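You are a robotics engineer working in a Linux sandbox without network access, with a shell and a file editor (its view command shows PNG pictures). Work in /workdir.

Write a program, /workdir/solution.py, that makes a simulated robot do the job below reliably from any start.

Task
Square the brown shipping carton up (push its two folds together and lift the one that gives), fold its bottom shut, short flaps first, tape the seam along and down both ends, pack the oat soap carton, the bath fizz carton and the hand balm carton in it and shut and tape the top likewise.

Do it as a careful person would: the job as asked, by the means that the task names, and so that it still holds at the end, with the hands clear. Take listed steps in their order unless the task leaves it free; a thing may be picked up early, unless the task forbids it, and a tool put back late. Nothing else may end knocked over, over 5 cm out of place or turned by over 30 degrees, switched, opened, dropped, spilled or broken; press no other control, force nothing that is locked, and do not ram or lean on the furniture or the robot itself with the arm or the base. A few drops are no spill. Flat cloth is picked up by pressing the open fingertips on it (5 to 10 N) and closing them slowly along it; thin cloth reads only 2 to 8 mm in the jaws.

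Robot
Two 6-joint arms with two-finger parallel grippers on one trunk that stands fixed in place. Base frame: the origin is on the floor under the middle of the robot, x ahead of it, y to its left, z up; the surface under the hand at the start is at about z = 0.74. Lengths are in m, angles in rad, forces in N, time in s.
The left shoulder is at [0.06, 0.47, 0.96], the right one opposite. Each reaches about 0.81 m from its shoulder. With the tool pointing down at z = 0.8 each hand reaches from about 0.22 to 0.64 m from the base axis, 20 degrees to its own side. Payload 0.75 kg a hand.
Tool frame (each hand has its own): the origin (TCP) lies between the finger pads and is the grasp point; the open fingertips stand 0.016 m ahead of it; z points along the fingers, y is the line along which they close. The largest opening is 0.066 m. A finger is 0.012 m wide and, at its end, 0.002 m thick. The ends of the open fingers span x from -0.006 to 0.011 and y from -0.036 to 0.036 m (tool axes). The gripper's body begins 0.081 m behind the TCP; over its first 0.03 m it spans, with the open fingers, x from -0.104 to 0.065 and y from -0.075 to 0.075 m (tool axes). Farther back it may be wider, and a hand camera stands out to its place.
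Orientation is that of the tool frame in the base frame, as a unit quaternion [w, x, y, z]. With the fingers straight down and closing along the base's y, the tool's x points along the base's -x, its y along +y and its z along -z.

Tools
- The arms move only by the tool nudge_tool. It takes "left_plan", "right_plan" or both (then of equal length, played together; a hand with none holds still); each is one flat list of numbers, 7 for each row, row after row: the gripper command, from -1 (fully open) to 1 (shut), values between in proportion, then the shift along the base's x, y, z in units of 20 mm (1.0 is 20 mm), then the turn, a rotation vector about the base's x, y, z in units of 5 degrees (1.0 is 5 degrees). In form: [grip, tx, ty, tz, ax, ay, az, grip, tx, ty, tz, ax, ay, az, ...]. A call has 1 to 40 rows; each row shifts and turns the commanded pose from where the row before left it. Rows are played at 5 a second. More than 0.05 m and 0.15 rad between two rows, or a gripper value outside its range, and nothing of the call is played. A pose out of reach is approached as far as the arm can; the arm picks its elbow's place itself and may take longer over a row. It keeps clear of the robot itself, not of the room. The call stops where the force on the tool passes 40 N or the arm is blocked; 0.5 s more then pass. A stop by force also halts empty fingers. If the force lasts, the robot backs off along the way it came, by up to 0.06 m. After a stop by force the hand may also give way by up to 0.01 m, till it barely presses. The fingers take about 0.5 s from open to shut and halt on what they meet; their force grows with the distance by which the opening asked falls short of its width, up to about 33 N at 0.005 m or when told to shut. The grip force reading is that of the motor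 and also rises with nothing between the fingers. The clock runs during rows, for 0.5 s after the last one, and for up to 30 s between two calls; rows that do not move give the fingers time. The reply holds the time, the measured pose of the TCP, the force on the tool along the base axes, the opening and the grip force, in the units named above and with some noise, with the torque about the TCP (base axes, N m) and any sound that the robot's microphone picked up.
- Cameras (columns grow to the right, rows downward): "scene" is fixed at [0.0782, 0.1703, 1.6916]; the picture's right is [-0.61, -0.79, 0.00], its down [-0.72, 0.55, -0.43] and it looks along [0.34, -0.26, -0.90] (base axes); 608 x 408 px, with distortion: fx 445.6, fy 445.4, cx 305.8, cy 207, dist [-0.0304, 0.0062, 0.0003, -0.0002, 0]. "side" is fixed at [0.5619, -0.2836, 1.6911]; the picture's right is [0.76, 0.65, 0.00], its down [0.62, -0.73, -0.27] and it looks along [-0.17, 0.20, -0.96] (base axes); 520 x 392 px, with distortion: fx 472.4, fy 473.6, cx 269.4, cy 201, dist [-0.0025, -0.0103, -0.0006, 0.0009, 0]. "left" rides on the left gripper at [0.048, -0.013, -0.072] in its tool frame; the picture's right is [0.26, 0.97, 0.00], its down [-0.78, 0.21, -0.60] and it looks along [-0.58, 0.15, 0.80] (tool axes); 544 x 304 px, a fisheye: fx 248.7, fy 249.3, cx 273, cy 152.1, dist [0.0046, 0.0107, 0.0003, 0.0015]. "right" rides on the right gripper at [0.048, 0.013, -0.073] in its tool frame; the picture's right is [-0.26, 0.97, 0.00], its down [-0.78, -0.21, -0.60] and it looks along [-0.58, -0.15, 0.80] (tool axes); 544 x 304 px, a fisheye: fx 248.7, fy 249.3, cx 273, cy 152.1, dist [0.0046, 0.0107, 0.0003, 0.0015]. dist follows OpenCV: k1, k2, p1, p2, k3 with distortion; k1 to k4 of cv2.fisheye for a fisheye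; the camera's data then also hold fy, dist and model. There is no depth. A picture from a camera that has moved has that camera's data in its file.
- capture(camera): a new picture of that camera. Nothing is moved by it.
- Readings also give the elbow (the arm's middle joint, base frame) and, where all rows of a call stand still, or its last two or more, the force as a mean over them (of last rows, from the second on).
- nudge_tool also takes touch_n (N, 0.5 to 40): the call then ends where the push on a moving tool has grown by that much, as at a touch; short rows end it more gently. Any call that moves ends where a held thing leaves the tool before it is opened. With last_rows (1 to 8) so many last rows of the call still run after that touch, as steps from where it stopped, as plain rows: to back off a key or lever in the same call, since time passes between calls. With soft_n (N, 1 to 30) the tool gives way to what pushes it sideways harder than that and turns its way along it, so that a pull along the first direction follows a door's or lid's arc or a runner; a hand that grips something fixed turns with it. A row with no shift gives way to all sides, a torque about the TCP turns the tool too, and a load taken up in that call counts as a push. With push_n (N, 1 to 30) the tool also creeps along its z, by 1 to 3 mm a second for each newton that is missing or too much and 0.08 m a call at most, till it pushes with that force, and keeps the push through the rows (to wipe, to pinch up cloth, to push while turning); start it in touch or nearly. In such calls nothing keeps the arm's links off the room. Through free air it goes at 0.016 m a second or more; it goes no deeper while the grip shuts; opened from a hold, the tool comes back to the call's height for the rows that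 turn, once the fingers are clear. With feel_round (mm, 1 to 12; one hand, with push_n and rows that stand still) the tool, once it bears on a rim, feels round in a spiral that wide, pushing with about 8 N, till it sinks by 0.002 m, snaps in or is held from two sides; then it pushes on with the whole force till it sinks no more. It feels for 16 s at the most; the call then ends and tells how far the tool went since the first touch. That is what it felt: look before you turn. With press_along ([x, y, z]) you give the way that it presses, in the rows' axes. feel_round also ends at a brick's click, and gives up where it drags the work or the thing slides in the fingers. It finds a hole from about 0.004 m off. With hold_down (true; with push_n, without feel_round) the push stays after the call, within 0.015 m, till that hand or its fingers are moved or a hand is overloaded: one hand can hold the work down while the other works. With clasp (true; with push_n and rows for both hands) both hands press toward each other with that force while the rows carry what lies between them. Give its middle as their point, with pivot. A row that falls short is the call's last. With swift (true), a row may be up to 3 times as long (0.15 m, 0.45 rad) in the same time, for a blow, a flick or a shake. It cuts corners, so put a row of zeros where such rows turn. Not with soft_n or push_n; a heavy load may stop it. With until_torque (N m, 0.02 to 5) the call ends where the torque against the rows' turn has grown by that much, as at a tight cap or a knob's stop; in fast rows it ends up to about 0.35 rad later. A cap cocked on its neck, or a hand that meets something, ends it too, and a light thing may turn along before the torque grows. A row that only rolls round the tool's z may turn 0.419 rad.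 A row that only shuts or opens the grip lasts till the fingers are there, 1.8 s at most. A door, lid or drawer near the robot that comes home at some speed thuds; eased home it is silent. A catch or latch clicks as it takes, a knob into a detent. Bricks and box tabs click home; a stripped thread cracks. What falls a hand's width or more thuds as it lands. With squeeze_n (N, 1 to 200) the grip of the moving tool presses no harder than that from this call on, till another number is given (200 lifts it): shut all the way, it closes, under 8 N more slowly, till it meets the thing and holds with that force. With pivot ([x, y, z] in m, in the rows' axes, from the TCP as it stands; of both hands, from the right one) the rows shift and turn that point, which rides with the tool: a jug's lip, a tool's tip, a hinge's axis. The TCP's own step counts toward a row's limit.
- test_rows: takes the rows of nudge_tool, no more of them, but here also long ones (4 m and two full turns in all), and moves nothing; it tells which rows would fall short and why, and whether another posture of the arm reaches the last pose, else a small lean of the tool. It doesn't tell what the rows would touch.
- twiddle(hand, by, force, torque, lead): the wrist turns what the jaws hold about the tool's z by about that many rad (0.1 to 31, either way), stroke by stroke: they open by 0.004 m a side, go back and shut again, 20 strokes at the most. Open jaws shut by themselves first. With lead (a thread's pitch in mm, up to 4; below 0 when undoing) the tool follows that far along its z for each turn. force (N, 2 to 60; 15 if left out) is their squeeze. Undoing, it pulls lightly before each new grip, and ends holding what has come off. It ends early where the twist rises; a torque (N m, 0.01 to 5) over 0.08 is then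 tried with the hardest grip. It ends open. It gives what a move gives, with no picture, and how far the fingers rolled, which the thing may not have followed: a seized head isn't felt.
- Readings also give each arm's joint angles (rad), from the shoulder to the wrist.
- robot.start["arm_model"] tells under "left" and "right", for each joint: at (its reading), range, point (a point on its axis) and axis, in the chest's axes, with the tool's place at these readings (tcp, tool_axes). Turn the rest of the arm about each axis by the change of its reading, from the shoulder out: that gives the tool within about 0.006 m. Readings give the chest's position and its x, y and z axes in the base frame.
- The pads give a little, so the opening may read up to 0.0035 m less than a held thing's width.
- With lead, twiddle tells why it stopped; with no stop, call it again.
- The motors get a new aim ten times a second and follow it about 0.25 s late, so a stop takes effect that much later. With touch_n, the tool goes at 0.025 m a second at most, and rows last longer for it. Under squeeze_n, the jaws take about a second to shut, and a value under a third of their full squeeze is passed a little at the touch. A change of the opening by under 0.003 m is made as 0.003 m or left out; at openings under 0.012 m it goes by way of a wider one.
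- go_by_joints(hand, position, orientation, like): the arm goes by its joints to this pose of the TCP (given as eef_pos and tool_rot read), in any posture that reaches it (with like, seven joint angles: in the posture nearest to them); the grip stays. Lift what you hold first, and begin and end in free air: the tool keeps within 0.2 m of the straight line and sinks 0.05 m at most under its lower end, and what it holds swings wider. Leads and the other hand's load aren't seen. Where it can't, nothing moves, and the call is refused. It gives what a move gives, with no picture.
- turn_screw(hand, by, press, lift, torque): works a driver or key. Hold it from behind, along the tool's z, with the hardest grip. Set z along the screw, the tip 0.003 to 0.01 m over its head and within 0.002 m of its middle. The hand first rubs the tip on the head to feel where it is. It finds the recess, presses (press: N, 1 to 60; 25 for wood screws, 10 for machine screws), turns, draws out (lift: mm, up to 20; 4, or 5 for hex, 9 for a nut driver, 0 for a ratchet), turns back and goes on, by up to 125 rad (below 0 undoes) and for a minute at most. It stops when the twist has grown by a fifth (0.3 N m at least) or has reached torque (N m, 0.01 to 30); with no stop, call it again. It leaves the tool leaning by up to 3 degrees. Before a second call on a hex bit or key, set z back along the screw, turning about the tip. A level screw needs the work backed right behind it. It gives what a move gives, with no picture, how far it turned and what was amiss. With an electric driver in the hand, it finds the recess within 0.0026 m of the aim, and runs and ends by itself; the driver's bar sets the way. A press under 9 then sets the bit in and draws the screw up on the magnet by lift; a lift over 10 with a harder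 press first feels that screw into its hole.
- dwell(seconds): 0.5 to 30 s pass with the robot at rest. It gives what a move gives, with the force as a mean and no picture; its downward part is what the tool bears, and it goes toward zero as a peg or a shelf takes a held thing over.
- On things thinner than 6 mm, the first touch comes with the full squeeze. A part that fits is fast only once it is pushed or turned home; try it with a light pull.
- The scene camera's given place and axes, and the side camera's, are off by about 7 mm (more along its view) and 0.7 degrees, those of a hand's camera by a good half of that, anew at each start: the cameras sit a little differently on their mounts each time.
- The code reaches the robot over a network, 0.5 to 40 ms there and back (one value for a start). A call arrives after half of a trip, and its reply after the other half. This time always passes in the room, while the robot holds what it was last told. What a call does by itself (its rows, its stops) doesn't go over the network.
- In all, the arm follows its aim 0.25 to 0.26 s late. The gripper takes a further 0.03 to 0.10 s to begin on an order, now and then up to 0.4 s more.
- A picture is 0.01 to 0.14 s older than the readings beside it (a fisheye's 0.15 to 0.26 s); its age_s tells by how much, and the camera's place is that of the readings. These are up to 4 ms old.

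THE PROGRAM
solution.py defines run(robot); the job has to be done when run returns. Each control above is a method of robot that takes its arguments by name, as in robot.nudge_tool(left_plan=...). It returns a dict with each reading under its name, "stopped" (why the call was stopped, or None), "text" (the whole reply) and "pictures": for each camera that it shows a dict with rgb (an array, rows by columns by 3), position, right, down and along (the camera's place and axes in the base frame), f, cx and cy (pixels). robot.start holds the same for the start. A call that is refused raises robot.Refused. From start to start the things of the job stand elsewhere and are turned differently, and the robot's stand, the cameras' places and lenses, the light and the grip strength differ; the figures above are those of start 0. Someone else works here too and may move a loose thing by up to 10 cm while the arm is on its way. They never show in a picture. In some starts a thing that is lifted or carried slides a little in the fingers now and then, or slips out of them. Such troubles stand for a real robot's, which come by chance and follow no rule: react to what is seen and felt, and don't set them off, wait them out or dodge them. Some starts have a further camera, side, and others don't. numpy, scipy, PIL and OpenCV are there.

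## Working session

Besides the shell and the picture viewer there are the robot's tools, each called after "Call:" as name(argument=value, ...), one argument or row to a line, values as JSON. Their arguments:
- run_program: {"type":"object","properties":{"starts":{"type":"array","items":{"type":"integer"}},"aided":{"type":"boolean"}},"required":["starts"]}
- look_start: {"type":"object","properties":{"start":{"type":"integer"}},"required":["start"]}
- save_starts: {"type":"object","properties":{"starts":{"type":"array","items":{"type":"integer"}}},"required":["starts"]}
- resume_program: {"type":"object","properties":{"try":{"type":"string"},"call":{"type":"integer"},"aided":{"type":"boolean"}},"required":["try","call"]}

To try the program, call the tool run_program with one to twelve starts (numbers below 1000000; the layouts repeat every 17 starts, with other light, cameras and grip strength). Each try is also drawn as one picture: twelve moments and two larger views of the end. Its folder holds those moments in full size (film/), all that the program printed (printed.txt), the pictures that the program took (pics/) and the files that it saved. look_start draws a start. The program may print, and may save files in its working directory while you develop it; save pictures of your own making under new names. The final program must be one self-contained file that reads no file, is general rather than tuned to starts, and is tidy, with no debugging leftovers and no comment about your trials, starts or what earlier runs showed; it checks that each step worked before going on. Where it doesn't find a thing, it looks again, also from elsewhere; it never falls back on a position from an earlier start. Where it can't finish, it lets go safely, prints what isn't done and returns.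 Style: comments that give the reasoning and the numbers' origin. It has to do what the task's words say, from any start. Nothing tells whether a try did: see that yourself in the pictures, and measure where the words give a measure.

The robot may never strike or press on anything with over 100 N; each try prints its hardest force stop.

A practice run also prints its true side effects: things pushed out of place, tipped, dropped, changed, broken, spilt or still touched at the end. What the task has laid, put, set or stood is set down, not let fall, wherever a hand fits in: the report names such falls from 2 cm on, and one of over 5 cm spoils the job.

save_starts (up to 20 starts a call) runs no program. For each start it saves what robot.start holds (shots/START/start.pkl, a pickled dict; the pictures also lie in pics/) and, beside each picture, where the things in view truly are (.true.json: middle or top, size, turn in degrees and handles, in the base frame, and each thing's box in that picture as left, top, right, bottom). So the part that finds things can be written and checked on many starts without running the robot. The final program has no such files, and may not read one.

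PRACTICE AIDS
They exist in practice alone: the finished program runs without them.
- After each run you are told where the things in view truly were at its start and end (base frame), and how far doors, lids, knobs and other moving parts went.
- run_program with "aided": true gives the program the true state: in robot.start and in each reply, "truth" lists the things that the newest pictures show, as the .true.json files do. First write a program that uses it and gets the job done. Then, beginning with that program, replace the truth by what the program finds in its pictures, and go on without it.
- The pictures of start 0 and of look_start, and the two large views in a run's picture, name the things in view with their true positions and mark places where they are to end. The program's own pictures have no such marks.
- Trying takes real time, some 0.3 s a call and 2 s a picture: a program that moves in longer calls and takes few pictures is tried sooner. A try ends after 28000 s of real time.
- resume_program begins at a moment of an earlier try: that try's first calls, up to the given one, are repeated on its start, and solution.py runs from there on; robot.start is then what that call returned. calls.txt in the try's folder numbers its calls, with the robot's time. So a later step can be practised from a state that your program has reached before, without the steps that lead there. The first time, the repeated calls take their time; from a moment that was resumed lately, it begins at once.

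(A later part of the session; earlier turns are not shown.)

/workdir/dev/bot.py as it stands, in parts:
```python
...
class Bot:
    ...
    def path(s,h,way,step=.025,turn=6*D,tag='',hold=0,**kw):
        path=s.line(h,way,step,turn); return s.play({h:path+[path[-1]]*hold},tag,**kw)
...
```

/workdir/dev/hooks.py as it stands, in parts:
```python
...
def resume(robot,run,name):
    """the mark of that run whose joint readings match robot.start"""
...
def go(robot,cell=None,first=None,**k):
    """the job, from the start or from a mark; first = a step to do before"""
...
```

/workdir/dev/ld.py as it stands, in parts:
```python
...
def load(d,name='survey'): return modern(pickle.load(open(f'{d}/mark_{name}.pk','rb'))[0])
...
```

View /workdir/runs/110_start189/s1066.png

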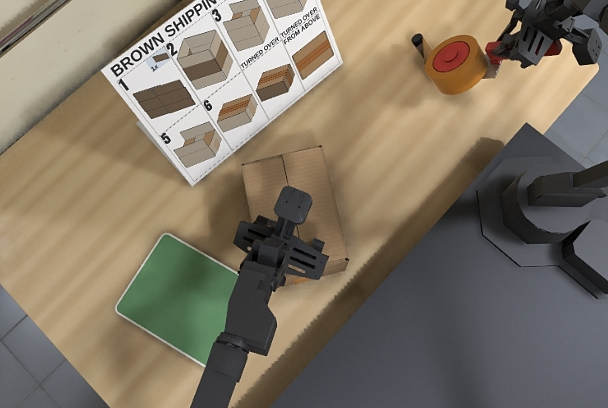

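```bash
cd /workdir && ls runs/110_start183/pics | sed -n 1,400p | awk -F_ '$1>=380 && $1<=495' | grep png; python3 - <<'E'
import cv2,glob,numpy as np
def g(p):
    f=glob.glob(p)
    im=cv2.imread(f[0]) if f else np.zeros((304,544,3),np.uint8)
    return cv2.resize(im,(544,340))
R='runs/110_start183/'
rows=[[g(R+'pics/386*right.png'),g(R+'pics/391*right.png'),g(R+'s0392.png')],[g(R+'pics/483*right.png'),g(R+'pics/488*right.png'),g(R+'s0489.png')],[g('runs/110_start189/pics/1055*right.png'),g('runs/110_start189/pics/1065*right.png'),g('runs/110_start189/s1066.png')]]
cv2.imwrite('v/m.png',np.vstack([np.hstack(r) for r in rows]))
E
ls runs/110_start183/pics | head -20; sed -n 434,462p runs/110_start183/log.txt | cut -c1-200
```

```text
380_left.png
382_right.png
405_left.png
408_right.png
412_right.png
416_right.png
421_right.png
429_right.png
434_right.png
435_scene.png
451_right.png
455_right.png
459_left.png
462_right.png
465_left.png
468_right.png
471_right.png
475_right.png
476_scene.png
483_left.png
485_right.png
000_left.json
000_left.png
000_right.json
000_right.png
000_scene.json
000_scene.png
000_side.json
000_side.png
009_right.json
009_right.png
013_right.json
013_right.png
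016_right.json
016_right.png
020_right.json
020_right.png
024_right.json
024_right.png
028_right.json
028_right.png
STEP closing its bottom recover wall 594s
#393 nu back_off:2552 t548 l[0.329 -0.145 0.982] e[1 0 2][-0 0 0] F[0 1 0] w66 | r[0.546 -0.269 1.164] e[1 -1 2][-0 -0 -0] F[-4 -1 -6] w22 
#394 go go_by_joints:575 t550 l[0.451 0.194 1.040] e[2 1 -1][-0 0 0] F[3 -2 1] w66 
#395 go go_by_joints:575 t551 l[0.301 0.450 1.032] e[1 0 2][0 -0 0] F[3 -1 0] w66 
#396 nu return_gun:1987 t557 r[0.532 -0.425 1.026] e[-1 -1 -2][-0 0 0] F[3 -0 -4] w22 
#397 nu return_gun:1987 t562 r[0.411 -0.538 0.902] e[7 5 9][-1 -1 1] F[3 1 -1] w22 
#398 nu return_gun:1988 t563 r[0.405 -0.541 0.897] e[-0 -1 0][0 0 0] F[0 0 -0] w22 
#399 nu return_gun:1989 t566 r[0.407 -0.545 0.817] e[-2 -6 -1][0 0 -1] F[-2 1 -0] w22 
#400 nu return_gun:1991 t569 r[0.397 -0.546 0.751] e[-6 -5 -8][1 1 -1] F[-2 0 6] w22 
#401 nu leave_gun:1974 t570 r[0.398 -0.546 0.751] e[-0 -0 -0][0 0 0] F[-1 -0 6] w22 stopped in row 5 (right hand): the force on the tool changed by as much as was asked; the commanded pose now lies on
#402 nu leave_gun:1977 t572 r[0.401 -0.547 0.754] e[3 -1 3][-0 -0 0] F[-1 -0 -3] w50 
#403 nu leave_gun:1978 t574 r[0.401 -0.548 0.844] e[3 -2 3][-0 -0 -0] F[-0 0 -2] w50 
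#404 nu look:1341 t575 r[0.401 -0.548 0.844] e[3 -2 4][-0 -0 -0] F[0 0 -2] w66 
#405 go go_by_joints:575 t577 r[0.430 -0.513 0.942] e[-0 -1 -1][-0 0 0] F[-0 1 -2] w66 
#406 nu init:43 t578 r[0.430 -0.513 0.943] e[-0 -1 -0][-0 0 0] F[0 -0 -1] w66 
#407 ca init:43 t578   C[0.299, -0.223, 0.866] y-29 t90 bB53 bW91 fB53 fT1 lB91 rT0 bath[0.431, 0.167, 0.768] y-63 t0 hand[0.501, 0.207, 0.765] y-63 t0 oat [0.351, 0.143, 0.764] y-63 t0 red [0.545, -0
#408 go go_by_joints:575 t580 r[0.409 -0.546 0.929] e[-1 -1 1][0 0 -0] F[0 0 -0] w66 
#409 go go_by_joints:575 t581 r[0.386 -0.577 0.915] e[-1 -0 0][-0 -0 0] F[1 -0 0] w66 
#410 nu init:43 t583 r[0.385 -0.577 0.915] e[-1 -0 -0][0 0 0] F[1 -0 1] w66 
#411 ca init:43 t583   C[0.299, -0.223, 0.866] y-29 t90 fB53 fT1 rT0 bath[0.431, 0.167, 0.768] y-63 t0 hand[0.501, 0.207, 0.765] y-63 t0 oat [0.351, 0.143, 0.764] y-63 t0 red [0.545, -0.514, 0.769] y4
#412 go go_by_joints:575 t584 l[0.357 0.227 1.021] e[-1 1 -1][0 0 -0] F[-3 2 -1] w66 
#413 go go_by_joints:575 t586 l[0.281 -0.005 1.013] e[-3 -0 -1][0 -0 -1] F[-1 1 -0] w66 
#414 nu init:43 t587 l[0.281 -0.005 1.014] e[-3 -1 -1][0 -0 -0] F[-2 2 0] w66 
#415 ca init:43 t587   C[0.299, -0.223, 0.866] y-29 t90 bB53 bT0 bW91 fB53 fT1 lB91 lT-0 lW89 rB88 bath[0.431, 0.167, 0.768] y-63 t0 hand[0.501, 0.207, 0.765] y-63 t0 oat [0.351, 0.143, 0.764] y-63 t0
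#416 go go_by_joints:575 t588 r[0.321 -0.353 1.015] e[-0 -1 -1][-0 -0 0] F[-1 -1 -2] w66 
#417 nu init:43 t590 r[0.321 -0.353 1.016] e[-0 -1 -0][-0 -0 0] F[0 0 -1] w66 
#418 ca init:43 t590   C[0.299, -0.223, 0.866] y-29 t90 bB53 bT0 bW91 fB53 fT1 lB91 lT-0 lW89 rB88 rT0 rW89 bath[0.431, 0.167, 0.768] y-63 t0 hand[0.501, 0.207, 0.765] y-63 t0 oat [0.351, 0.143, 0.764
#419 go go_by_joints:575 t592 l[0.372 -0.051 1.064] e[0 2 0][0 -0 -0] F[-3 3 -1] w66 
#420 nu init:43 t593 l[0.372 -0.052 1.064] e[1 1 0][0 -0 -0] F[-3 3 -2] w66 
```

```bash
cd /workdir/dev && cat ld.py; python3 - <<'E'
import sys; sys.path.insert(0,'/workdir/dev')
import cv2,glob,numpy as np,pickle
import prog
def g(p):
    if p.endswith('png'): im=cv2.imread(p)
    else:
        v=pickle.load(open(p,'rb')); print([k for k in v.__dict__]); im=v.rgb[...,::-1]
    return cv2.resize(np.ascontiguousarray(im).astype(np.uint8),(544,340))
R='/workdir/runs/110_start183/'; Q='/workdir/runs/110_start189/'
rows=[[g(R+'v0386_right.pkl'),g(R+'v0391_right.pkl'),g(R+'s0392.png')],[g(R+'v0483_right.pkl'),g(R+'v0488_right.pkl'),g(R+'s0489.png')],[g(Q+'v1055_right.pkl'),g(Q+'v1065_right.pkl'),g(Q+'s1066.png')]]
cv2.imwrite('/workdir/v/m.png',np.vstack([np.hstack(r) for r in rows]))
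E
```

```text
import sys,os; sys.path.insert(0,'/workdir/dev'); os.makedirs('/tmp/dry',exist_ok=True); os.chdir('/tmp/dry')
from hooks import *
import glob
def rundirs(r): return sorted(glob.glob(f'/workdir/runs/{r}*'))
def last(): return sorted(glob.glob('/workdir/runs/*'),key=os.path.getmtime)[-1]
def load(d,name='survey'): return modern(pickle.load(open(f'{d}/mark_{name}.pk','rb'))[0])
def views_of(d,lo=0,hi=9999): return [pickle.load(open(p,'rb')) for p in sorted(glob.glob(d+'/v0*.pkl')) if lo<=int(p.split('/')[-1][1:5])<=hi]
def truth_of(views): return {k:t for v in views for k,t in v.truth.items()}
def sheet(ims,cols,scale=1,name='/workdir/v/m.png'):
    ims=[cv2.resize(i,None,fx=scale,fy=scale,interpolation=cv2.INTER_AREA if scale<1 else cv2.INTER_CUBIC) for i in ims]
    H=max(i.shape[0] for i in ims);W=max(i.shape[1] for i in ims)
    ims=[cv2.copyMakeBorder(i,0,H-i.shape[0],0,W-i.shape[1],0) for i in ims]
    while len(ims)%cols: ims.append(np.zeros_like(ims[0]))
    cv2.imwrite(name,np.vstack([np.hstack(ims[i:i+cols]) for i in range(0,len(ims),cols)]))
def bgr(v,label=None):
    im=v.rgb[...,::-1].copy()
    if label is not None: cv2.putText(im,str(label),(4,16),0,.55,(0,255,255),1)
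    return im
def survey_data():
    for d in rundirs('042')+rundirs('043'):
        rig,views,P=load(d)
        for v in views: v.develop()
        yield d.split('start')[-1],rig,views,P,truth_of(views)
def fr(t): return Frame(vec(*t['centre']),Rz(t['yaw']*DEG))
def draw(v,shape,scale=1.5,im=None,col=(0,0,255),behind=()):
    if im is None: im=cv2.resize(v.rgb[...,::-1],None,fx=scale,fy=scale,interpolation=cv2.INTER_CUBIC)
    P=points_on(shape,*stations(shape,.005))[0]
    P=P[~hidden(v.eye.p,P,np.array([*shape,*behind]))&(v.eye.local(P)[:,2]>.02)]
    for u in v.pixels(P): cv2.circle(im,tuple(int(round(c*16)) for c in (u+.5)*scale-.5),12,col,-1,cv2.LINE_AA,4)
    return im
def why(cell,needs,site):
    o=[]
    for n_,way in enumerate(needs.ways):
        arm=way.arm; e,style,b=cell.judge(way,site); aims=[a.within(site,*style) for a in way.aims]
        room,b=arm.best_bend(aims); q=np.array([arm.solve(a.tip,a.R,b) for a in aims])-arm.errors[:6]
        m=np.minimum(q-LOWEST,HIGHEST-q); m[:,4]=np.minimum(m[:,4],abs(q[:,4])); k,j=np.unravel_index(m.argmin(),m.shape)
        w=[(room/10/DEG,f'{arm.name[0]}{n_}.{k}q{j+1}')]
        for k,a in enumerate(aims):
            P=arm.shape(arm.solve(a.tip,a.R,b),a.gap,way.held,bare=.03)
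            if way.load[1]: w.append((arm.reserve(arm.solve(a.tip,a.R,b),way.load)/.8,f'r{n_}.{k}-stall'))
            w+=[(clearance(P,B)/.015,f'{arm.name[0]}{n_}.{k}-{n[:5]}') for n,B in cell.things.items() if n not in way.touches]
        o.append(min(w))
    o+=[(clearance(site.world(needs.swept),B)/.015,f'C-{n[:5]}') for n,B in cell.things.items() if n not in ('carton','table')]
    return ' '.join(f'{n}:{e:.1f}' for e,n in sorted(o)[:3] if e<1) or 'ok'
def fs(F): return f'({F.p[0]*1e3:.0f} {F.p[1]*1e3:.0f} {F.yaw/DEG:.0f})'
def plan_view(cell,extra=(),name='/workdir/v/m.png',ret=False):
    im=np.full((600,900,3),255,np.uint8); px=lambda p:(int(350-p[1]*700),int(600-p[0]*700))
    for n,B in cell.things.items():
        if n=='table': continue
        for b in B:
            for p in b.skin(.01):
                if p[2]>.735: cv2.circle(im,px(p),0,(0,0,0) if p[2]<.77 else(190,190,190),-1)
    for P,col in extra:
        for p in P: cv2.circle(im,px(p),1,col,-1)
    if ret: return im
    cv2.imwrite(name,im)
['arm', 'rgb', 'dist', 'focal', 'centre', 'angles', 'residue', 'gap', 'hand', 'eye', 'warmth', 'tint', 'tones', 'clear', 'truth', 'n', 'lag', 'miss']
['arm', 'rgb', 'dist', 'focal', 'centre', 'angles', 'residue', 'gap', 'hand', 'eye', 'warmth', 'tint', 'tones', 'clear', 'truth', 'n', 'lag', 'miss']
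['arm', 'rgb', 'dist', 'focal', 'centre', 'angles', 'residue', 'gap', 'hand', 'eye', 'warmth', 'tint', 'tones', 'clear', 'truth', 'n', 'lag', 'miss']
['arm', 'rgb', 'dist', 'focal', 'centre', 'angles', 'residue', 'gap', 'hand', 'eye', 'warmth', 'tint', 'tones', 'clear', 'truth', 'n', 'lag', 'miss']
['arm', 'rgb', 'dist', 'focal', 'centre', 'angles', 'residue', 'gap', 'hand', 'eye', 'warmth', 'tint', 'tones', 'clear', 'truth', 'n', 'lag', 'miss']
['arm', 'rgb', 'dist', 'focal', 'centre', 'angles', 'residue', 'gap', 'hand', 'eye', 'warmth', 'tint', 'tones', 'clear', 'truth', 'n', 'lag', 'miss']
```

View /workdir/v/m.png

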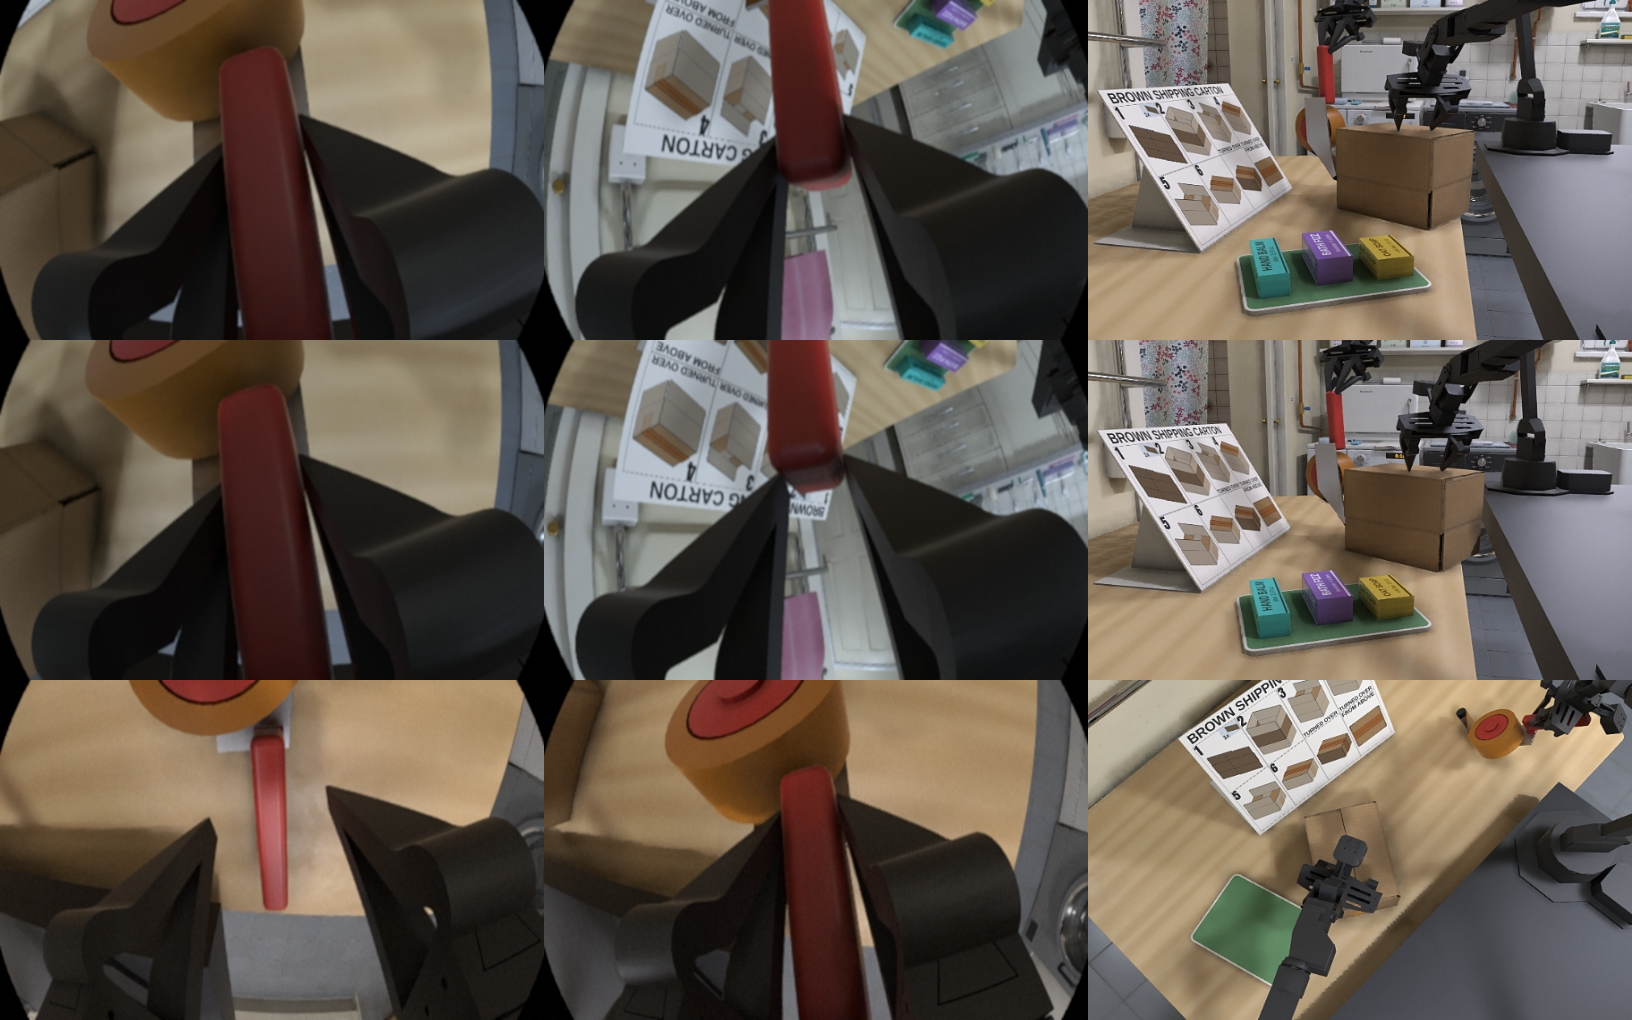

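```bash
cd /workdir && tail -3 runs/110_start189/calls.txt | cut -c1-150; cat > solution.py <<'E'
import sys; sys.path.insert(0,'/workdir/dev')
from hooks import *
def run(robot):
    cell=resume(robot,'110_start189','1066'); go(robot,cell,goods=1,patience=8)
E
cd dev && python3 legs.py 110 2>&1 | tail -14
```

```text
1066 1559.8 s nudge_tool
1067 1559.9 s capture
1068 1560.1 s capture
110_start182 upr ['100(c0.56)', ' 90(c0.49)'] grip [47.9 1.1 1.4 -0.2] true-est centre [4 -4 -2] roller [3 -0 -2] carton [4 2] 0.4 34 3r 4r 4r 11r 11r 15r 15r 15r 18r 21r 26r 28r 28s 28r 29r 31s
110_start183 bot [' 70(c0.42)', ' 62(c0.67)'] grip [52.1 5.8 2.0 -1.4] true-est centre [3 1 -2] roller [3 5 -2] carton [3 -9] -0.6 34 2r 4r 5r 11r 11r 14r 14r 14r 17r 22r 26r 28r 31s
110_start183 upr ['  ?', '  ?'] grip [52.3 3.3 1.8 -2.4] true-est centre [2 -0 -2] roller [1 2 -4] carton [4 -8] -0.8 33 3r 4s 4r 4r 10r 12r 12r 15r 15r 15r 18r 22r 25r 27r 27s 27r 28r 30s
110_start184 bot [' 60(c0.42)', ' 66(c0.43)'] grip [47.7 3.0 1.6 0.4] true-est centre [6 -4 -4] roller [6 -1 -4] carton [5 -2] -0.7 34 2r 4r 9r 10r 10r 14r 14r 14r 17r 21r 26r 28r 31s
110_start184 upr ['  ?', '100(c0.38)'] grip [47.8 3.9 1.6 0.5] true-est centre [3 -4 -4] roller [3 -1 -4] carton [4 -2] -0.9 34 3r 5r 6r 12r 12r 15r 15r 15r 19r 23r 26r 27r 29r 29s 29r 31s
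110_start185 bot ['  8(c0.45)', ' 60(c0.63)'] grip [47.9 2.3 0.7 0.8] true-est centre [4 -4 -5] roller [3 -2 -4] carton [1 -2] -0.2 34 3r 4r 9r 11r 11r 15r 15r 15r 18r 22r 26r 28r 31s
110_start185 upr ['  ?', '  ?'] grip [47.6 3.3 0.8 1.9] true-est centre [4 -2 -5] roller [2 0 -5] carton [2 -3] 0.2 32 2r 4s 4r 4r 9r 11r 11r 14r 14r 14r 17r 20r 25r 27r 27s 27r 29s
110_start186 bot [' 56(c0.43)', ' 66(c0.43)'] grip [47.2 4.8 0.9 3.3] true-est centre [-5 -3 -5] roller [-5 -0 -6] carton [2 6] -0.3 35 3r 4r 9r 11r 11r 14r 14r 14r 18r 18r 18r 21r 26r 28r 32s
110_start186 upr ['100(c0.36)', '100(c0.44)'] grip [47.0 0.7 0.8 3.0] true-est centre [-1 -5 -4] roller [-0 -4 -6] carton [5 6] -0.4 30 1r 3s 3r 3r 8r 10r 10r 13r 13r 13r 17r 20r 24r 27s
110_start187 bot [' 58(c0.41)', ' 64(c0.44)'] grip [50.4 5.5 1.4 -1.3] true-est centre [2 -3 -4] roller [1 -2 -5] carton [4 2] 0.4 33 2r 4r 9r 11r 11r 15r 15r 15r 18r 22r 25r 27r 30s
110_start187 upr ['100(c0.41)', '100(c0.55)'] grip [48.4 -2.9 2.3 2.6] true-est centre [4 -3 -5] roller [0 -1 -6] carton [5 4] -0.1 30 1r 2s 2r 2r 3r 8r 8r 11r 11r 11r 15r 18r 22r 23r 25r 25s 25r 26r 27s
110_start188 bot ['  ?', ' 62(c0.53)'] grip [49.2 4.3 1.3 0.9] true-est centre [3 -2 -5] roller [4 0 -6] carton [11 7] 0.6 30 2r 2r 7r 9r 9r 12r 12r 12r 15r 18r 22r 24r 27s
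110_start188 upr [' 74(c0.42)', ' 98(c0.51)'] grip [48.1 2.6 1.4 2.7] true-est centre [3 -3 -4] roller [3 -2 -3] carton [10 7] 0.2 31 3r 4s 4r 4r 9r 11r 11r 14r 14r 14r 17r 21r 24r 26r 26s 26r 28s
110_start189 bot [' 60(c0.45)', ' 64(c0.46)'] grip [50.2 1.8 1.1 -1.5] true-est centre [2 0 -4] roller [1 2 -3] carton [6 7] 0.4 33 2r 4r 9r 11r 11r 14r 14r 14r 17r 20r 25r 27r 30s
```

Call:
resume_program(
  try="110_start189",
  call=1068,
  aided=true,
)

```text
start 189: the program ran to its end; ended at 1946 s after 243 calls; force stops 0; side effects: none; picture: runs/111_start189/film.png
truly, at the start (base frame, m): brown shipping carton middle [0.308, -0.238, 0.742], turned -69.0 degrees; oat soap carton middle [0.34, 0.063, 0.764], turned -76.0 degrees; brown shipping carton inside top [0.267, -0.254, 0.818], turned -69.0 degrees; bath fizz carton middle [0.423, 0.069, 0.768], turned -76.0 degrees; hand balm carton middle [0.499, 0.093, 0.765], turned -76.0 degrees; brown shipping carton back wall middle [0.361, -0.378, 0.751], turned to 178.0 degrees (shut 90.0, open 0.0); brown shipping carton back top flap middle [0.444, -0.347, 0.751], turned to 0.0 degrees (shut 90.0, open 0.0); brown shipping carton back bottom flap middle [0.278, -0.409, 0.751], turned to 0.0 degrees (shut 90.0, open 0.0); green work board middle [0.42, 0.073, 0.744], turned -76.0 degrees; brown shipping carton front top flap middle [0.392, -0.207, 0.742], turned to 0.0 degrees (shut 90.0, open 0.0); brown shipping carton left wall middle [0.296, -0.205, 0.748], turned to 2.0 degrees (shut 90.0, open 0.0); brown shipping carton front bottom flap middle [0.225, -0.269, 0.742], turned to 0.0 degrees (shut 90.0, open 0.0); brown shipping carton left top flap middle [0.376, -0.175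, 0.748], turned to 0.0 degrees (shut 90.0, open 0.0); brown shipping carton left bottom flap middle [0.217, -0.235, 0.748], turned to 0.0 degrees (shut 90.0, open 0.0); red tape gun middle [0.328, -0.621, 0.769], turned 7.0 degrees; carton leaflet middle [0.664, -0.302, 0.873], turned -95.0 degrees
truly, at the end (base frame, m): brown shipping carton middle [0.413, -0.11, 0.792], turned -37.0 degrees; oat soap carton middle [0.362, -0.136, 0.762], turned 54.0 degrees; brown shipping carton inside top [0.367, -0.171, 0.748], turned -37.0 degrees; bath fizz carton middle [0.402, -0.177, 0.766], turned -125.0 degrees; hand balm carton middle [0.366, -0.168, 0.799], turned -125.0 degrees; red tape gun middle [0.338, -0.612, 0.769], turned 17.0 degrees; brown shipping carton back top flap middle [0.348, -0.206, 0.843], turned to 90.2 degrees (shut 90.0, open 0.0); brown shipping carton back wall middle [0.325, -0.236, 0.792], turned to 92.6 degrees (shut 90.0, open 0.0); brown shipping carton right top flap middle [0.427, -0.219, 0.839], turned to 90.2 degrees (shut 90.0, open 0.0); brown shipping carton right wall middle [0.458, -0.241, 0.792], turned to 87.4 degrees (shut 90.0, open 0.0); brown shipping carton front top flap middle [0.39, -0.141, 0.843], turned to 90.3 degrees (shut 90.0, open 0.0); brown shipping carton left top flap middle [0.311, -0.127, 0.839], turned to 90.4 degrees (shut 90.0, open 0.0); brown shipping carton back bottom flap middle [0.348, -0.206, 0.742], turned to 90.0 degrees (shut 90.0, open 0.0); brown shipping carton left wall middle [0.28, -0.106, 0.792], turned to 87.4 degrees (shut 90.0, open 0.0); brown shipping carton left bottom flap middle [0.311, -0.127, 0.745], turned to 89.7 degrees (shut 90.0, open 0.0); brown shipping carton front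 bottom flap middle [0.39, -0.141, 0.742], turned to 90.0 degrees (shut 90.0, open 0.0)
truly, parts that move: brown shipping carton back wall turns from 90 (shut) to 0 (open) degrees: 178 at the start, 45 to 178 on the way, 92.6 at the end; brown shipping carton back top flap turns from 90 (shut) to 0 (open) degrees: 0 at the start, -2 to 90.4 on the way, 90.2 at the end; brown shipping carton back bottom flap turns from 90 (shut) to 0 (open) degrees: 0 at the start, 0 to 90.3 on the way, 90 at the end; brown shipping carton front top flap turns from 90 (shut) to 0 (open) degrees: 0 at the start, 0 to 90.4 on the way, 90.3 at the end; brown shipping carton left wall turns from 90 (shut) to 0 (open) degrees: 2 at the start, 2 to 135 on the way, 87.4 at the end; brown shipping carton front bottom flap turns from 90 (shut) to 0 (open) degrees: 0 at the start, 0 to 90.4 on the way, 90 at the end; brown shipping carton left top flap turns from 90 (shut) to 0 (open) degrees: 0 at the start, -0.7 to 156.7 on the way, 90.4 at the end; brown shipping carton left bottom flap turns from 90 (shut) to 0 (open) degrees: 0 at the start, 0 to 153.6 on the way, 89.7 at the end
[#1083 t1581] The tape does not cover the seam and both ends.
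[#1109 t1619] Trouble while closing its top: cannot find the carton
[#1309 t1946] The carton is packed and taped shut.
calls 1309 t 1946 wall 1871
```

```bash
cd /workdir && grep -v " go \| nu init" runs/111_start189/log.txt | cut -c1-170 | sed -n 1,75p
```

```text
resume /workdir/runs/110_start189/mark_1066.pk 0.0
STEP closing its top close wall 1296s
#1068 ca init:43 t1561   C[0.42, -0.105, 0.792] y-35 t90 bB90 bT90 bW92 fB90 fT90 lB90 lT90 lW88 rT90 rW88 bath[0.41, -0.172, 0.766] y-123 t7 hand[0.375, -0.165, 0.799] y
#1069 nu look:1341 t1564 r[0.316 -0.641 1.087] e[1 -0 1][-0 -1 0] F[0 -0 -5] w22 
#1070 nu look:1341 t1567 r[0.444 -0.497 1.030] e[-1 1 3][-0 -1 0] F[-3 1 -5] w22 
#1071 nu look:1341 t1571 r[0.483 -0.297 0.958] e[1 1 5][-0 -1 0] F[-1 -0 -3] w22 
#1073 ca init:43 t1572   C[0.42, -0.105, 0.792] y-35 t90 bB90 bT90 bW92 fB90 fT90 lB90 lT90 lW88 rT90 rW88 bath[0.41, -0.172, 0.766] y-123 t7 hand[0.375, -0.165, 0.799] y
#1075 ca init:43 t1573   C[0.42, -0.105, 0.792] y-35 t90 bB90 bT90 bW92 fB90 fT90 lB90 lT90 lW88 rT90 rW88 bath[0.41, -0.172, 0.766] y-123 t7 hand[0.375, -0.165, 0.799] y
#1076 nu look:1341 t1575 r[0.480 -0.268 0.971] e[-2 3 -1][0 -0 1] F[2 -0 -6] w22 
#1078 ca init:43 t1576   C[0.42, -0.105, 0.792] y-35 t90 bB90 bT90 bW92 fB90 fT90 lB90 lT90 lW88 rT90 rW88 bath[0.41, -0.172, 0.766] y-123 t7 hand[0.375, -0.165, 0.799] y
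#1080 ca init:43 t1577   C[0.42, -0.105, 0.792] y-35 t90 bB90 bT90 bW92 fB90 fT90 lB90 lT90 lW88 rT90 rW88 bath[0.41, -0.172, 0.766] y-123 t7 hand[0.375, -0.165, 0.799] y
#1081 nu look:1341 t1580 r[0.497 -0.287 0.961] e[0 -0 6][0 -1 0] F[-4 -0 -4] w22 
#1083 ca init:43 t1581   C[0.42, -0.105, 0.792] y-35 t90 bB90 bT90 bW92 fB90 fT90 lB90 lT90 lW88 rT90 rW88 bath[0.41, -0.172, 0.766] y-123 t7 hand[0.375, -0.165, 0.799] y
PRINT The tape does not cover the seam and both ends.
#1084 nu stand_by:1443 t1588 l[0.357 -0.140 0.849] e[7 3 3][1 -0 1] F[2 -3 17] w0 
#1087 nu stand_by:1443 t1594 r[0.531 -0.225 0.922] e[2 3 9][1 -1 1] F[-5 -1 -5] w22 
#1089 ca init:43 t1595   C[0.378, -0.112, 0.792] y-28 t90 bT42 fB90 fT53 lB90 lT89 lW88 rB90 rT89 rW88 bath[0.378, -0.18, 0.766] y-116 t7 cart[0.664, -0.302, 0.873] y-95 
   confirm upright found 0.15 off [-2.2 0.5] -0.2 truth [28 32] -7.3
#1090 nu look:1341 t1596 l[0.275 -0.047 0.910] e[-2 3 -6][1 0 0] F[1 -2 -1] w66 
#1093 ca init:43 t1599   C[0.378, -0.112, 0.792] y-28 t90 bT42 bW92 fB90 fT53 lB90 lT89 lW88 rT89 rW88 bath[0.378, -0.18, 0.766] y-116 t7 cart[0.664, -0.302, 0.873] y-95 
#1094 nu look:1341 t1602 r[0.500 -0.215 0.994] e[-1 2 -0][0 -0 1] F[2 1 -5] w22 
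#1096 ca init:43 t1603   C[0.378, -0.112, 0.792] y-28 t90 bT42 fB90 fT53 lB90 lT89 lW88 rT89 rW88 bath[0.378, -0.18, 0.766] y-116 t7 cart[0.664, -0.302, 0.873] y-95 t0 ha
   find upright n2 (0.06,) found 0.41 at [395 -225] -27.3 off [44 -41] 7.7 truth [68 -15] 0.7 h6.5 skew -2.4 flaps [90 92 91 90] 0.2s
#1099 ca init:43 t1606   C[0.378, -0.112, 0.792] y-28 t90 bT42 fB90 fT53 lB90 lT89 lW88 rT89 rW88 bath[0.378, -0.18, 0.766] y-116 t7 cart[0.664, -0.302, 0.873] y-95 t0 ha
#1100 nu look:1341 t1608 r[0.520 -0.311 0.938] e[4 -3 6][-0 -1 0] F[2 -1 -2] w22 
#1102 ca init:43 t1609   C[0.378, -0.112, 0.792] y-28 t90 bT42 fB90 fT53 lB90 lT89 lW88 rT89 rW88 bath[0.378, -0.18, 0.766] y-116 t7 cart[0.664, -0.302, 0.873] y-95 t0 ha
   find upright n4 (0.12,) found 0.24 at [499 -82] -32.9 off [47 136] 2.2 truth [93 160] -4.9 h-2.4 skew -13.6 flaps [88 84 89 93] 0.4s
#1106 ca init:43 t1614   C[0.378, -0.112, 0.792] y-28 t90 bT42 bW92 fB90 fT53 lT89 lW88 rT89 rW88 bath[0.378, -0.18, 0.766] y-116 t7 cart[0.664, -0.302, 0.873] y-95 t0 ha
#1107 nu look:1341 t1618 r[0.443 -0.290 0.985] e[1 0 -2][-0 1 -0] F[5 1 -4] w22 
#1109 ca init:43 t1619   C[0.378, -0.112, 0.792] y-28 t90 bT42 bW92 fB90 fT53 lT89 lW88 rT89 rW88 bath[0.378, -0.18, 0.766] y-116 t7 cart[0.664, -0.302, 0.873] y-95 t0 ha
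   find upright n6 (0.2,) found 0.42 at [349 -177] -27.8 off [-22 -28] 7.3 truth [5 6] 0.2 h-1.8 skew -2.3 flaps [90 89 87 86] 0.6s
PRINT Trouble while closing its top: cannot find the carton
#1110 ca peek:47 t1619   C[0.378, -0.112, 0.792] y-28 t90 bB90 bT42 bW92 fB90 fT53 lT89 lW88 rT89 bath[0.378, -0.18, 0.766] y-116 t7 cart[0.664, -0.302, 0.873] y-95 t0 ha
MARK 1110 call 1110
STEP closing its top recover wall 1397s
#1111 nu back_off:2552 t1621 l[0.412 -0.010 0.988] e[0 1 -5][1 0 0] F[2 -3 0] w66 | r[0.432 -0.307 0.988] e[1 -0 -2][-0 1 -0] F[5 0 -4] w22 
#1114 nu return_gun:1987 t1628 r[0.430 -0.488 0.944] e[-1 0 0][0 -0 0] F[3 -1 -3] w22 
#1115 nu return_gun:1987 t1632 r[0.318 -0.639 0.898] e[2 -1 2][-0 -0 0] F[2 -3 -5] w22 
#1116 nu return_gun:1988 t1633 r[0.315 -0.638 0.896] e[-1 -1 -0][-0 -0 0] F[2 -3 -5] w22 
#1117 nu return_gun:1989 t1636 r[0.309 -0.640 0.819] e[1 -3 3][-0 -1 -1] F[-3 0 -1] w22 
#1118 nu return_gun:1991 t1639 r[0.306 -0.640 0.764] e[2 -1 5][-0 -0 0] F[-6 4 28] w22 
#1119 nu leave_gun:1974 t1642 r[0.306 -0.640 0.753] e[-0 -0 -0][0 0 0] F[-2 2 7] w22 stopped in row 10 (right hand): the force on the tool changed by as much as was asked
#1120 nu leave_gun:1977 t1643 r[0.308 -0.641 0.755] e[2 -1 2][-0 -0 0] F[0 -0 -1] w50 
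#1121 nu leave_gun:1978 t1645 r[0.308 -0.644 0.846] e[2 -3 2][-0 -0 -0] F[-1 -1 -2] w50 
#1122 nu look:1341 t1646 r[0.309 -0.644 0.847] e[3 -4 3][-0 -1 -0] F[0 0 -1] w66 
#1126 ca init:43 t1650   C[0.378, -0.112, 0.792] y-28 t90 bT52 bW92 rT89 rW88 bath[0.378, -0.18, 0.766] y-116 t7 hand[0.342, -0.177, 0.799] y-117 t15 oat [0.332, -0.145, 
#1129 ca init:43 t1654   C[0.378, -0.112, 0.792] y-28 t90 bath[0.378, -0.18, 0.766] y-116 t7 hand[0.342, -0.177, 0.799] y-117 t15 oat [0.332, -0.145, 0.762] y63 t6 red [0
#1133 ca init:43 t1658   C[0.378, -0.112, 0.792] y-28 t90 bB90 bT52 bW92 fB90 fT53 lB90 lT89 lW88 rT89 bath[0.378, -0.18, 0.766] y-116 t7 hand[0.342, -0.177, 0.799] y-117
#1137 ca init:43 t1662   C[0.378, -0.112, 0.792] y-28 t90 bB90 bT52 bW92 fB90 fT53 lB90 lT89 lW88 rT89 rW88 bath[0.378, -0.18, 0.766] y-116 t7 hand[0.342, -0.177, 0.799] 
#1140 ca init:43 t1664   C[0.378, -0.112, 0.792] y-28 t90 bB90 bT52 bW92 fB90 fT53 lB90 lT89 lW88 rB90 rT89 rW88 bath[0.378, -0.18, 0.766] y-116 t7 hand[0.342, -0.177, 0.
#1143 ca init:43 t1667   C[0.378, -0.112, 0.792] y-28 t90 bB90 bT52 bW92 fB90 fT53 lB90 lT89 lW88 rB90 rT89 bath[0.378, -0.18, 0.766] y-116 t7 hand[0.342, -0.177, 0.799] 
   find upright n4 (0.12,) found 0.57 at [349 -177] -27.9 off [-21 -28] 7.1 truth [5 6] 0.1 h-2.9 skew -2.7 flaps [90 94 87 79] 0.4s
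   find upright n4 (0.12,) found 0.33 at [349 -178] -27.4 off [-21 -29] 7.6 truth [6 6] 0.6 h-6.3 skew -3.1 flaps [0 0 0 0] 0.4s
   find upright n4 (0.12,) found 0.38 at [350 -178] -27.4 off [-20 -29] 7.7 truth [6 5] 0.6 h-3.9 skew -2.5 flaps [56 53 0 0] 0.4s
   find upright n4 (0.12,) found 0.39 at [350 -178] -27.5 off [-20 -28] 7.6 truth [6 6] 0.5 h-3.7 skew -2.7 flaps [80 80 0 0] 0.4s
   find upright n4 (0.12,) found 0.51 at [349 -178] -27.9 off [-21 -28] 7.1 truth [6 6] 0.1 h-2.8 skew -2.7 flaps [89 82 34 18] 0.5s
   find upright n4 (0.12,) found 0.75 at [350 -178] -28.0 off [-20 -28] 7.0 truth [7 6] -0.0 h-2.2 skew -1.8 flaps [90 95 52 54] 0.4s
#1144 ca peek:47 t1667   C[0.378, -0.112, 0.792] y-28 t90 bB90 bT52 bW92 fB90 fT53 lB90 lT89 lW88 rB90 rT89 bath[0.378, -0.18, 0.766] y-116 t7 hand[0.342, -0.177, 0.799] 
MARK 1144 call 1144
STEP closing its top close wall 1456s
#1145 nu stand_by:1443 t1675 l[0.310 -0.062 0.997] e[0 -0 1][-0 0 0] F[-0 2 -1] w0 
#1148 nu stand_by:1443 t1680 r[0.318 -0.257 1.005] e[-1 -0 -1][-0 0 0] F[1 1 0] w0 
#1152 ca init:43 t1684   C[0.378, -0.112, 0.792] y-28 t90 bT52 bW92 fB90 fT53 lB90 lT89 lW88 rB90 rT89 rW88 bath[0.378, -0.18, 0.766] y-116 t7 cart[0.664, -0.302, 0.873] 
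#1154 ca init:43 t1685   C[0.378, -0.112, 0.792] y-28 t90 bT52 bW92 fB90 fT53 lB90 lT89 lW88 rB90 rT89 rW88 bath[0.378, -0.18, 0.766] y-116 t7 cart[0.664, -0.302, 0.873] 
   confirm upright found 0.79 off [-1.6 0.1] 0.7 truth [5 6] 0.6
#1155 nu carry:1541 t1687 l[0.251 -0.088 0.838] e[0 -1 2][-0 0 0] F[-1 2 2] w0 | r[0.481 -0.207 0.837] e[2 -2 1][-0 -0 0] F[0 -1 1] w0 
#1156 nu carry:1542 t1688 l[0.252 -0.089 0.837] e[1 -2 1][-0 0 -0] F[-1 0 0] w0 | r[0.480 -0.206 0.836] e[1 -0 -0][0 -0 0] F[0 -0 1] w0 
#1157 nu carry:1542 t1690 l[0.252 -0.085 0.835] e[1 2 -1][0 -0 0] F[1 0 -0] w0 
#1158 nu carry:1543 t1691 l[0.262 -0.092 0.837] e[-2 2 1][1 -0 -0] F[-8 5 0] w0 | r[0.466 -0.201 0.831] e[-0 -2 -5][-0 1 -0] F[11 -4 0] w0 
#1159 nu carry:1546 t1694 l[0.296 -0.073 0.829] e[-8 1 -7][1 -0 -1] F[-7 -1 -2] w0 | r[0.492 -0.194 0.837] e[-4 3 1][0 0 1] F[3 -4 1] w0 
#1160 nu catch_up:1532 t1695 l[0.304 -0.071 0.829] e[-0 3 -7][1 -0 -1] F[-7 7 -2] w0 | r[0.497 -0.197 0.837] e[1 -0 1][0 0 0] F[1 -5 0] w0 
#1161 nu carry:1555 t1696 l[0.303 -0.070 0.829] e[-1 4 -7][1 -0 -0] F[-6 -0 -2] w0 | r[0.495 -0.197 0.833] e[-1 -1 -3][0 0 -0] F[13 -2 1] w0 
#1162 nu carry:1556 t1700 l[0.269 -0.049 0.908] e[-1 3 -8][1 0 0] F[1 -2 -1] w0 | r[0.526 -0.218 0.906] e[-3 0 -10][-0 1 -0] F[-1 0 -2] w0 
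#1163 nu look:1341 t1701 l[0.269 -0.049 0.908] e[-2 3 -8][1 0 -0] F[0 -2 0] w66 
#1166 ca init:43 t1704   C[0.413, -0.11, 0.792] y-37 t90 bT52 bW93 fB90 fT53 lB90 lT89 lW87 rT89 rW87 bath[0.402, -0.177, 0.766] y-125 t7 cart[0.664, -0.302, 0.873] y-95 
```

```bash
cd /workdir && grep -n "def locate" -A48 src/*.py | cut -d- -f3- | cut -c1-200; grep -n "def find_carton" -B2 -A45 src/50_things.py | cut -d- -f2- | cut -c1-200
```

```text
src/55_cell.py:146:def locate(cell, *expected):
    """Find the carton, in one of the expected states, with both hands' cameras from ever more places."""
    # Once the bottom is shut, the outlines do not tell it from the top; its tape does.
    views, by_tape = [], cell.sealed and len({state.posture for state in expected}) > 1
    for reach in 0.06, 0.12, 0.2:
        for arm in cell.arms:
            views += cell.look(arm, expected[0].outline().mean(0), unlike=views)
        if len(views) > 2 or len(expected) == 1:
            for carton, found, _ in sorted((find_carton(views, state, reach) for state in expected), key=lambda result: -result[1]):
                # Hands and tape hide edges. In the end fewer will do, if they bear out the place that was expected.
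                enough = 0.45 if reach == 0.2 and apart(carton.frame, expected[0].frame) < 0.015 else 0.55
                if found > enough and (not by_tape or bottom_confirmed(cell, carton, views)):
                    return cell.note_carton(carton)
    raise Trouble("cannot find the carton")


def apart(first, second):
    """About how far a carton's ends move between two frames."""
    return length(first.p - second.p) + HALF_LENGTH * abs(wrapped(first.yaw - second.yaw))


def between(first, second, part):
    return on_table(*(first.p + part * (second.p - first.p))[:2], first.yaw + part * wrapped(second.yaw - first.yaw))


class Stance:
    """Hands that have gone to the first aims of their ways, and now work in the site's frame."""

    def __init__(self, cell, site, *ways):
        self.cell, self.site, self.styles, self.swept, goals = cell, site, {}, [], {}
        for way in ways:
            ease, style, bend = cell.judge(way, site, enough=1.2)
            if ease <= 0:
                raise Trouble("the hands have no room there")
            aims = [aim.within(site, *style) for aim in way.aims]
            self.styles[way.arm], goals[way.arm] = style, (aims[0], bend)
            self.swept += [way.arm.shape(way.arm.solve(aim.tip, aim.R, bend), aim.gap, way.held) for aim in aims]
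        cell.travel({**self.hindrances(), **goals})

    def hindrances(self):
        """Where to send a free hand that has no part in the work but is in its way."""
        return {arm: parked(arm) for arm in self.cell.arms if arm not in self.styles and not arm.busy
                and arm.cloud().query(np.vstack(self.swept), distance_upper_bound=0.06)[0].min() < 0.05}

    def move(self, ways, **options):
        return self.cell.move({arm: [aim.within(self.site, *self.styles[arm]) for aim in listed(way)]
                               for arm, way in ways.items()}, **options)

    def tip(self, arm):


114:def find_carton(views, expected, reach=0.12, turn=36 * DEG):
    """The carton near where it is expected, the share of its edges found, and its height error."""
    yaws = expected.frame.yaw + np.arange(-turn, turn + DEG, 3 * DEG)
    carton, found, doubt, height = max((fit_carton(views, expected.but(frame=on_table(*place)), 0.01) for place
                                        in likely_places(expected.shape(), views, expected.frame.p, reach, yaws)),
                                       key=lambda result: result[1])
    # One face alone can fit well and still leave the place open.
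    return carton, found * (doubt < 0.0015), height


def tape_seen(views, end):
    """For spots along the seam of that end of the carton, and 30 mm down both end walls: whether
    any view shows stuck tape there. It is a deeper orange than the card on either side of it."""
    def shows(view, spot, normal):
        across = end.world(spot + np.outer((-0.008, 0, 0.008, -0.05, -0.042, 0.042, 0.05), Y))
        (warmth,), (valid,) = view.read(view.warmth, view.pixels(across)[None])
        return (unit(view.eye.p - across[1]) @ end.R @ normal > 0.25 and valid[:3].all() and valid[3:].any()
                and np.median(warmth[:3]) - np.median(warmth[3:][valid[3:]]) > 0.2)

    spots = [(vec(side * END, 0, -down), side * X) for side in (-1, 1) for down in (0.01, 0.02, 0.03)]
    spots += [(vec(u, 0, CARD / 2), Z) for u in np.linspace(-0.1, 0.1, 11)]
    return np.array([any(shows(view, *spot) for view in views) for spot in spots])


# The goods: name, colour of the pack, size. They lie on a board 8 mm thick.
GOODS = {"oat soap carton": ("yellow", vec(0.086, 0.052, 0.032)),
         "bath fizz carton": ("purple", vec(0.104, 0.048, 0.040)),
         "hand balm carton": ("teal", vec(0.128, 0.038, 0.034))}
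BOARD = vec(0.18, 0.24, 0.008)


def find_good(views, name, near, reach, floor=TABLE, behind=()):
    """A pack as a block with its long side along x, or None. It may have tipped on its side.

    The first guesses come from patches of its colour, and also from edges alone, as strong
    light can bleach its top. The colour of its sides then tells it from other things.
    """
    colour, size = GOODS[name]
    images, results = painted(views, colour), []
    coloured = patches(images, near, reach, floor + 0.02)[:2]
    for sides, odds in (size, 0.08), (size[[0, 2, 1]], 0):
        def fitted(guess, images, reaches):
            return fit(lambda *n: on_table(*n).world(cuboid(sides)), guess, (0.02, 0.02, 20 * DEG, 0.004), images, reaches, behind)

        height = floor - TABLE + sides[2] / 2
        guesses = [fitted((*place, height), tones(views), (8, 5))[0] for place
```

```bash
cd /workdir && cat > solution.py <<'E'
import sys; sys.path.insert(0,'/workdir/dev')
from hooks import *
def run(robot):
    cell=resume(robot,'110_start189','1066'); go(robot,cell,first=recover,goods=1,patience=8)
E
```

```text
(no output)
```

Call:
resume_program(
  try="110_start189",
  call=1068,
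  aided=true,
)

```text
start 189: the program ran to its end; ended at 2030 s after 287 calls; force stops 0; side effects: none; picture: runs/112_start189/film.png
truly, at the start (base frame, m): brown shipping carton middle [0.308, -0.238, 0.742], turned -69.0 degrees; oat soap carton middle [0.34, 0.063, 0.764], turned -76.0 degrees; brown shipping carton inside top [0.267, -0.254, 0.818], turned -69.0 degrees; bath fizz carton middle [0.423, 0.069, 0.768], turned -76.0 degrees; hand balm carton middle [0.499, 0.093, 0.765], turned -76.0 degrees; brown shipping carton back wall middle [0.361, -0.378, 0.751], turned to 178.0 degrees (shut 90.0, open 0.0); brown shipping carton back top flap middle [0.444, -0.347, 0.751], turned to 0.0 degrees (shut 90.0, open 0.0); brown shipping carton back bottom flap middle [0.278, -0.409, 0.751], turned to 0.0 degrees (shut 90.0, open 0.0); green work board middle [0.42, 0.073, 0.744], turned -76.0 degrees; brown shipping carton front top flap middle [0.392, -0.207, 0.742], turned to 0.0 degrees (shut 90.0, open 0.0); brown shipping carton left wall middle [0.296, -0.205, 0.748], turned to 2.0 degrees (shut 90.0, open 0.0); brown shipping carton front bottom flap middle [0.225, -0.269, 0.742], turned to 0.0 degrees (shut 90.0, open 0.0); brown shipping carton left top flap middle [0.376, -0.175, 0.748], turned to 0.0 degrees (shut 90.0, open 0.0); brown shipping carton left bottom flap middle [0.217, -0.235, 0.748], turned to 0.0 degrees (shut 90.0, open 0.0); red tape gun middle [0.328, -0.621, 0.769], turned 7.0 degrees; carton leaflet middle [0.664, -0.302, 0.873], turned -95.0 degrees
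truly, at the end (base frame, m): brown shipping carton middle [0.419, -0.107, 0.792], turned -34.0 degrees; red tape gun middle [0.346, -0.611, 0.769], turned 17.0 degrees; brown shipping carton back top flap middle [0.36, -0.207, 0.843], turned to 90.2 degrees (shut 90.0, open 0.0); brown shipping carton back wall middle [0.339, -0.239, 0.792], turned to 92.5 degrees (shut 90.0, open 0.0); brown shipping carton right top flap middle [0.439, -0.215, 0.839], turned to 90.2 degrees (shut 90.0, open 0.0); brown shipping carton right wall middle [0.472, -0.235, 0.792], turned to 87.5 degrees (shut 90.0, open 0.0); brown shipping carton left top flap middle [0.318, -0.131, 0.839], turned to 90.4 degrees (shut 90.0, open 0.0); brown shipping carton front top flap middle [0.398, -0.139, 0.843], turned to 90.3 degrees (shut 90.0, open 0.0); brown shipping carton left wall middle [0.286, -0.111, 0.792], turned to 87.5 degrees (shut 90.0, open 0.0)
truly, parts that move: brown shipping carton back wall turns from 90 (shut) to 0 (open) degrees: 178 at the start, 92.5 to 178 on the way, 92.5 at the end; brown shipping carton back top flap turns from 90 (shut) to 0 (open) degrees: 0 at the start, 0 to 90.4 on the way, 90.2 at the end; brown shipping carton back bottom flap turns from 90 (shut) to 0 (open) degrees: 0 at the start, 0 to 90 on the way, 90 at the end; brown shipping carton front top flap turns from 90 (shut) to 0 (open) degrees: 0 at the start, 0 to 90.3 on the way, 90.3 at the end; brown shipping carton left wall turns from 90 (shut) to 0 (open) degrees: 2 at the start, 2 to 87.5 on the way, 87.5 at the end; brown shipping carton front bottom flap turns from 90 (shut) to 0 (open) degrees: 0 at the start, 0 to 0 on the way, 0 at the end; brown shipping carton left top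 flap turns from 90 (shut) to 0 (open) degrees: 0 at the start, 0 to 90.5 on the way, 90.4 at the end; brown shipping carton left bottom flap turns from 90 (shut) to 0 (open) degrees: 0 at the start, 0 to 89.7 on the way, 89.7 at the end
[#1157 t1703] Trouble while closing its top: the tape gun does not sit well in the hand
[#1353 t2030] The carton is packed and taped shut.
calls 1353 t 2030 wall 517
```

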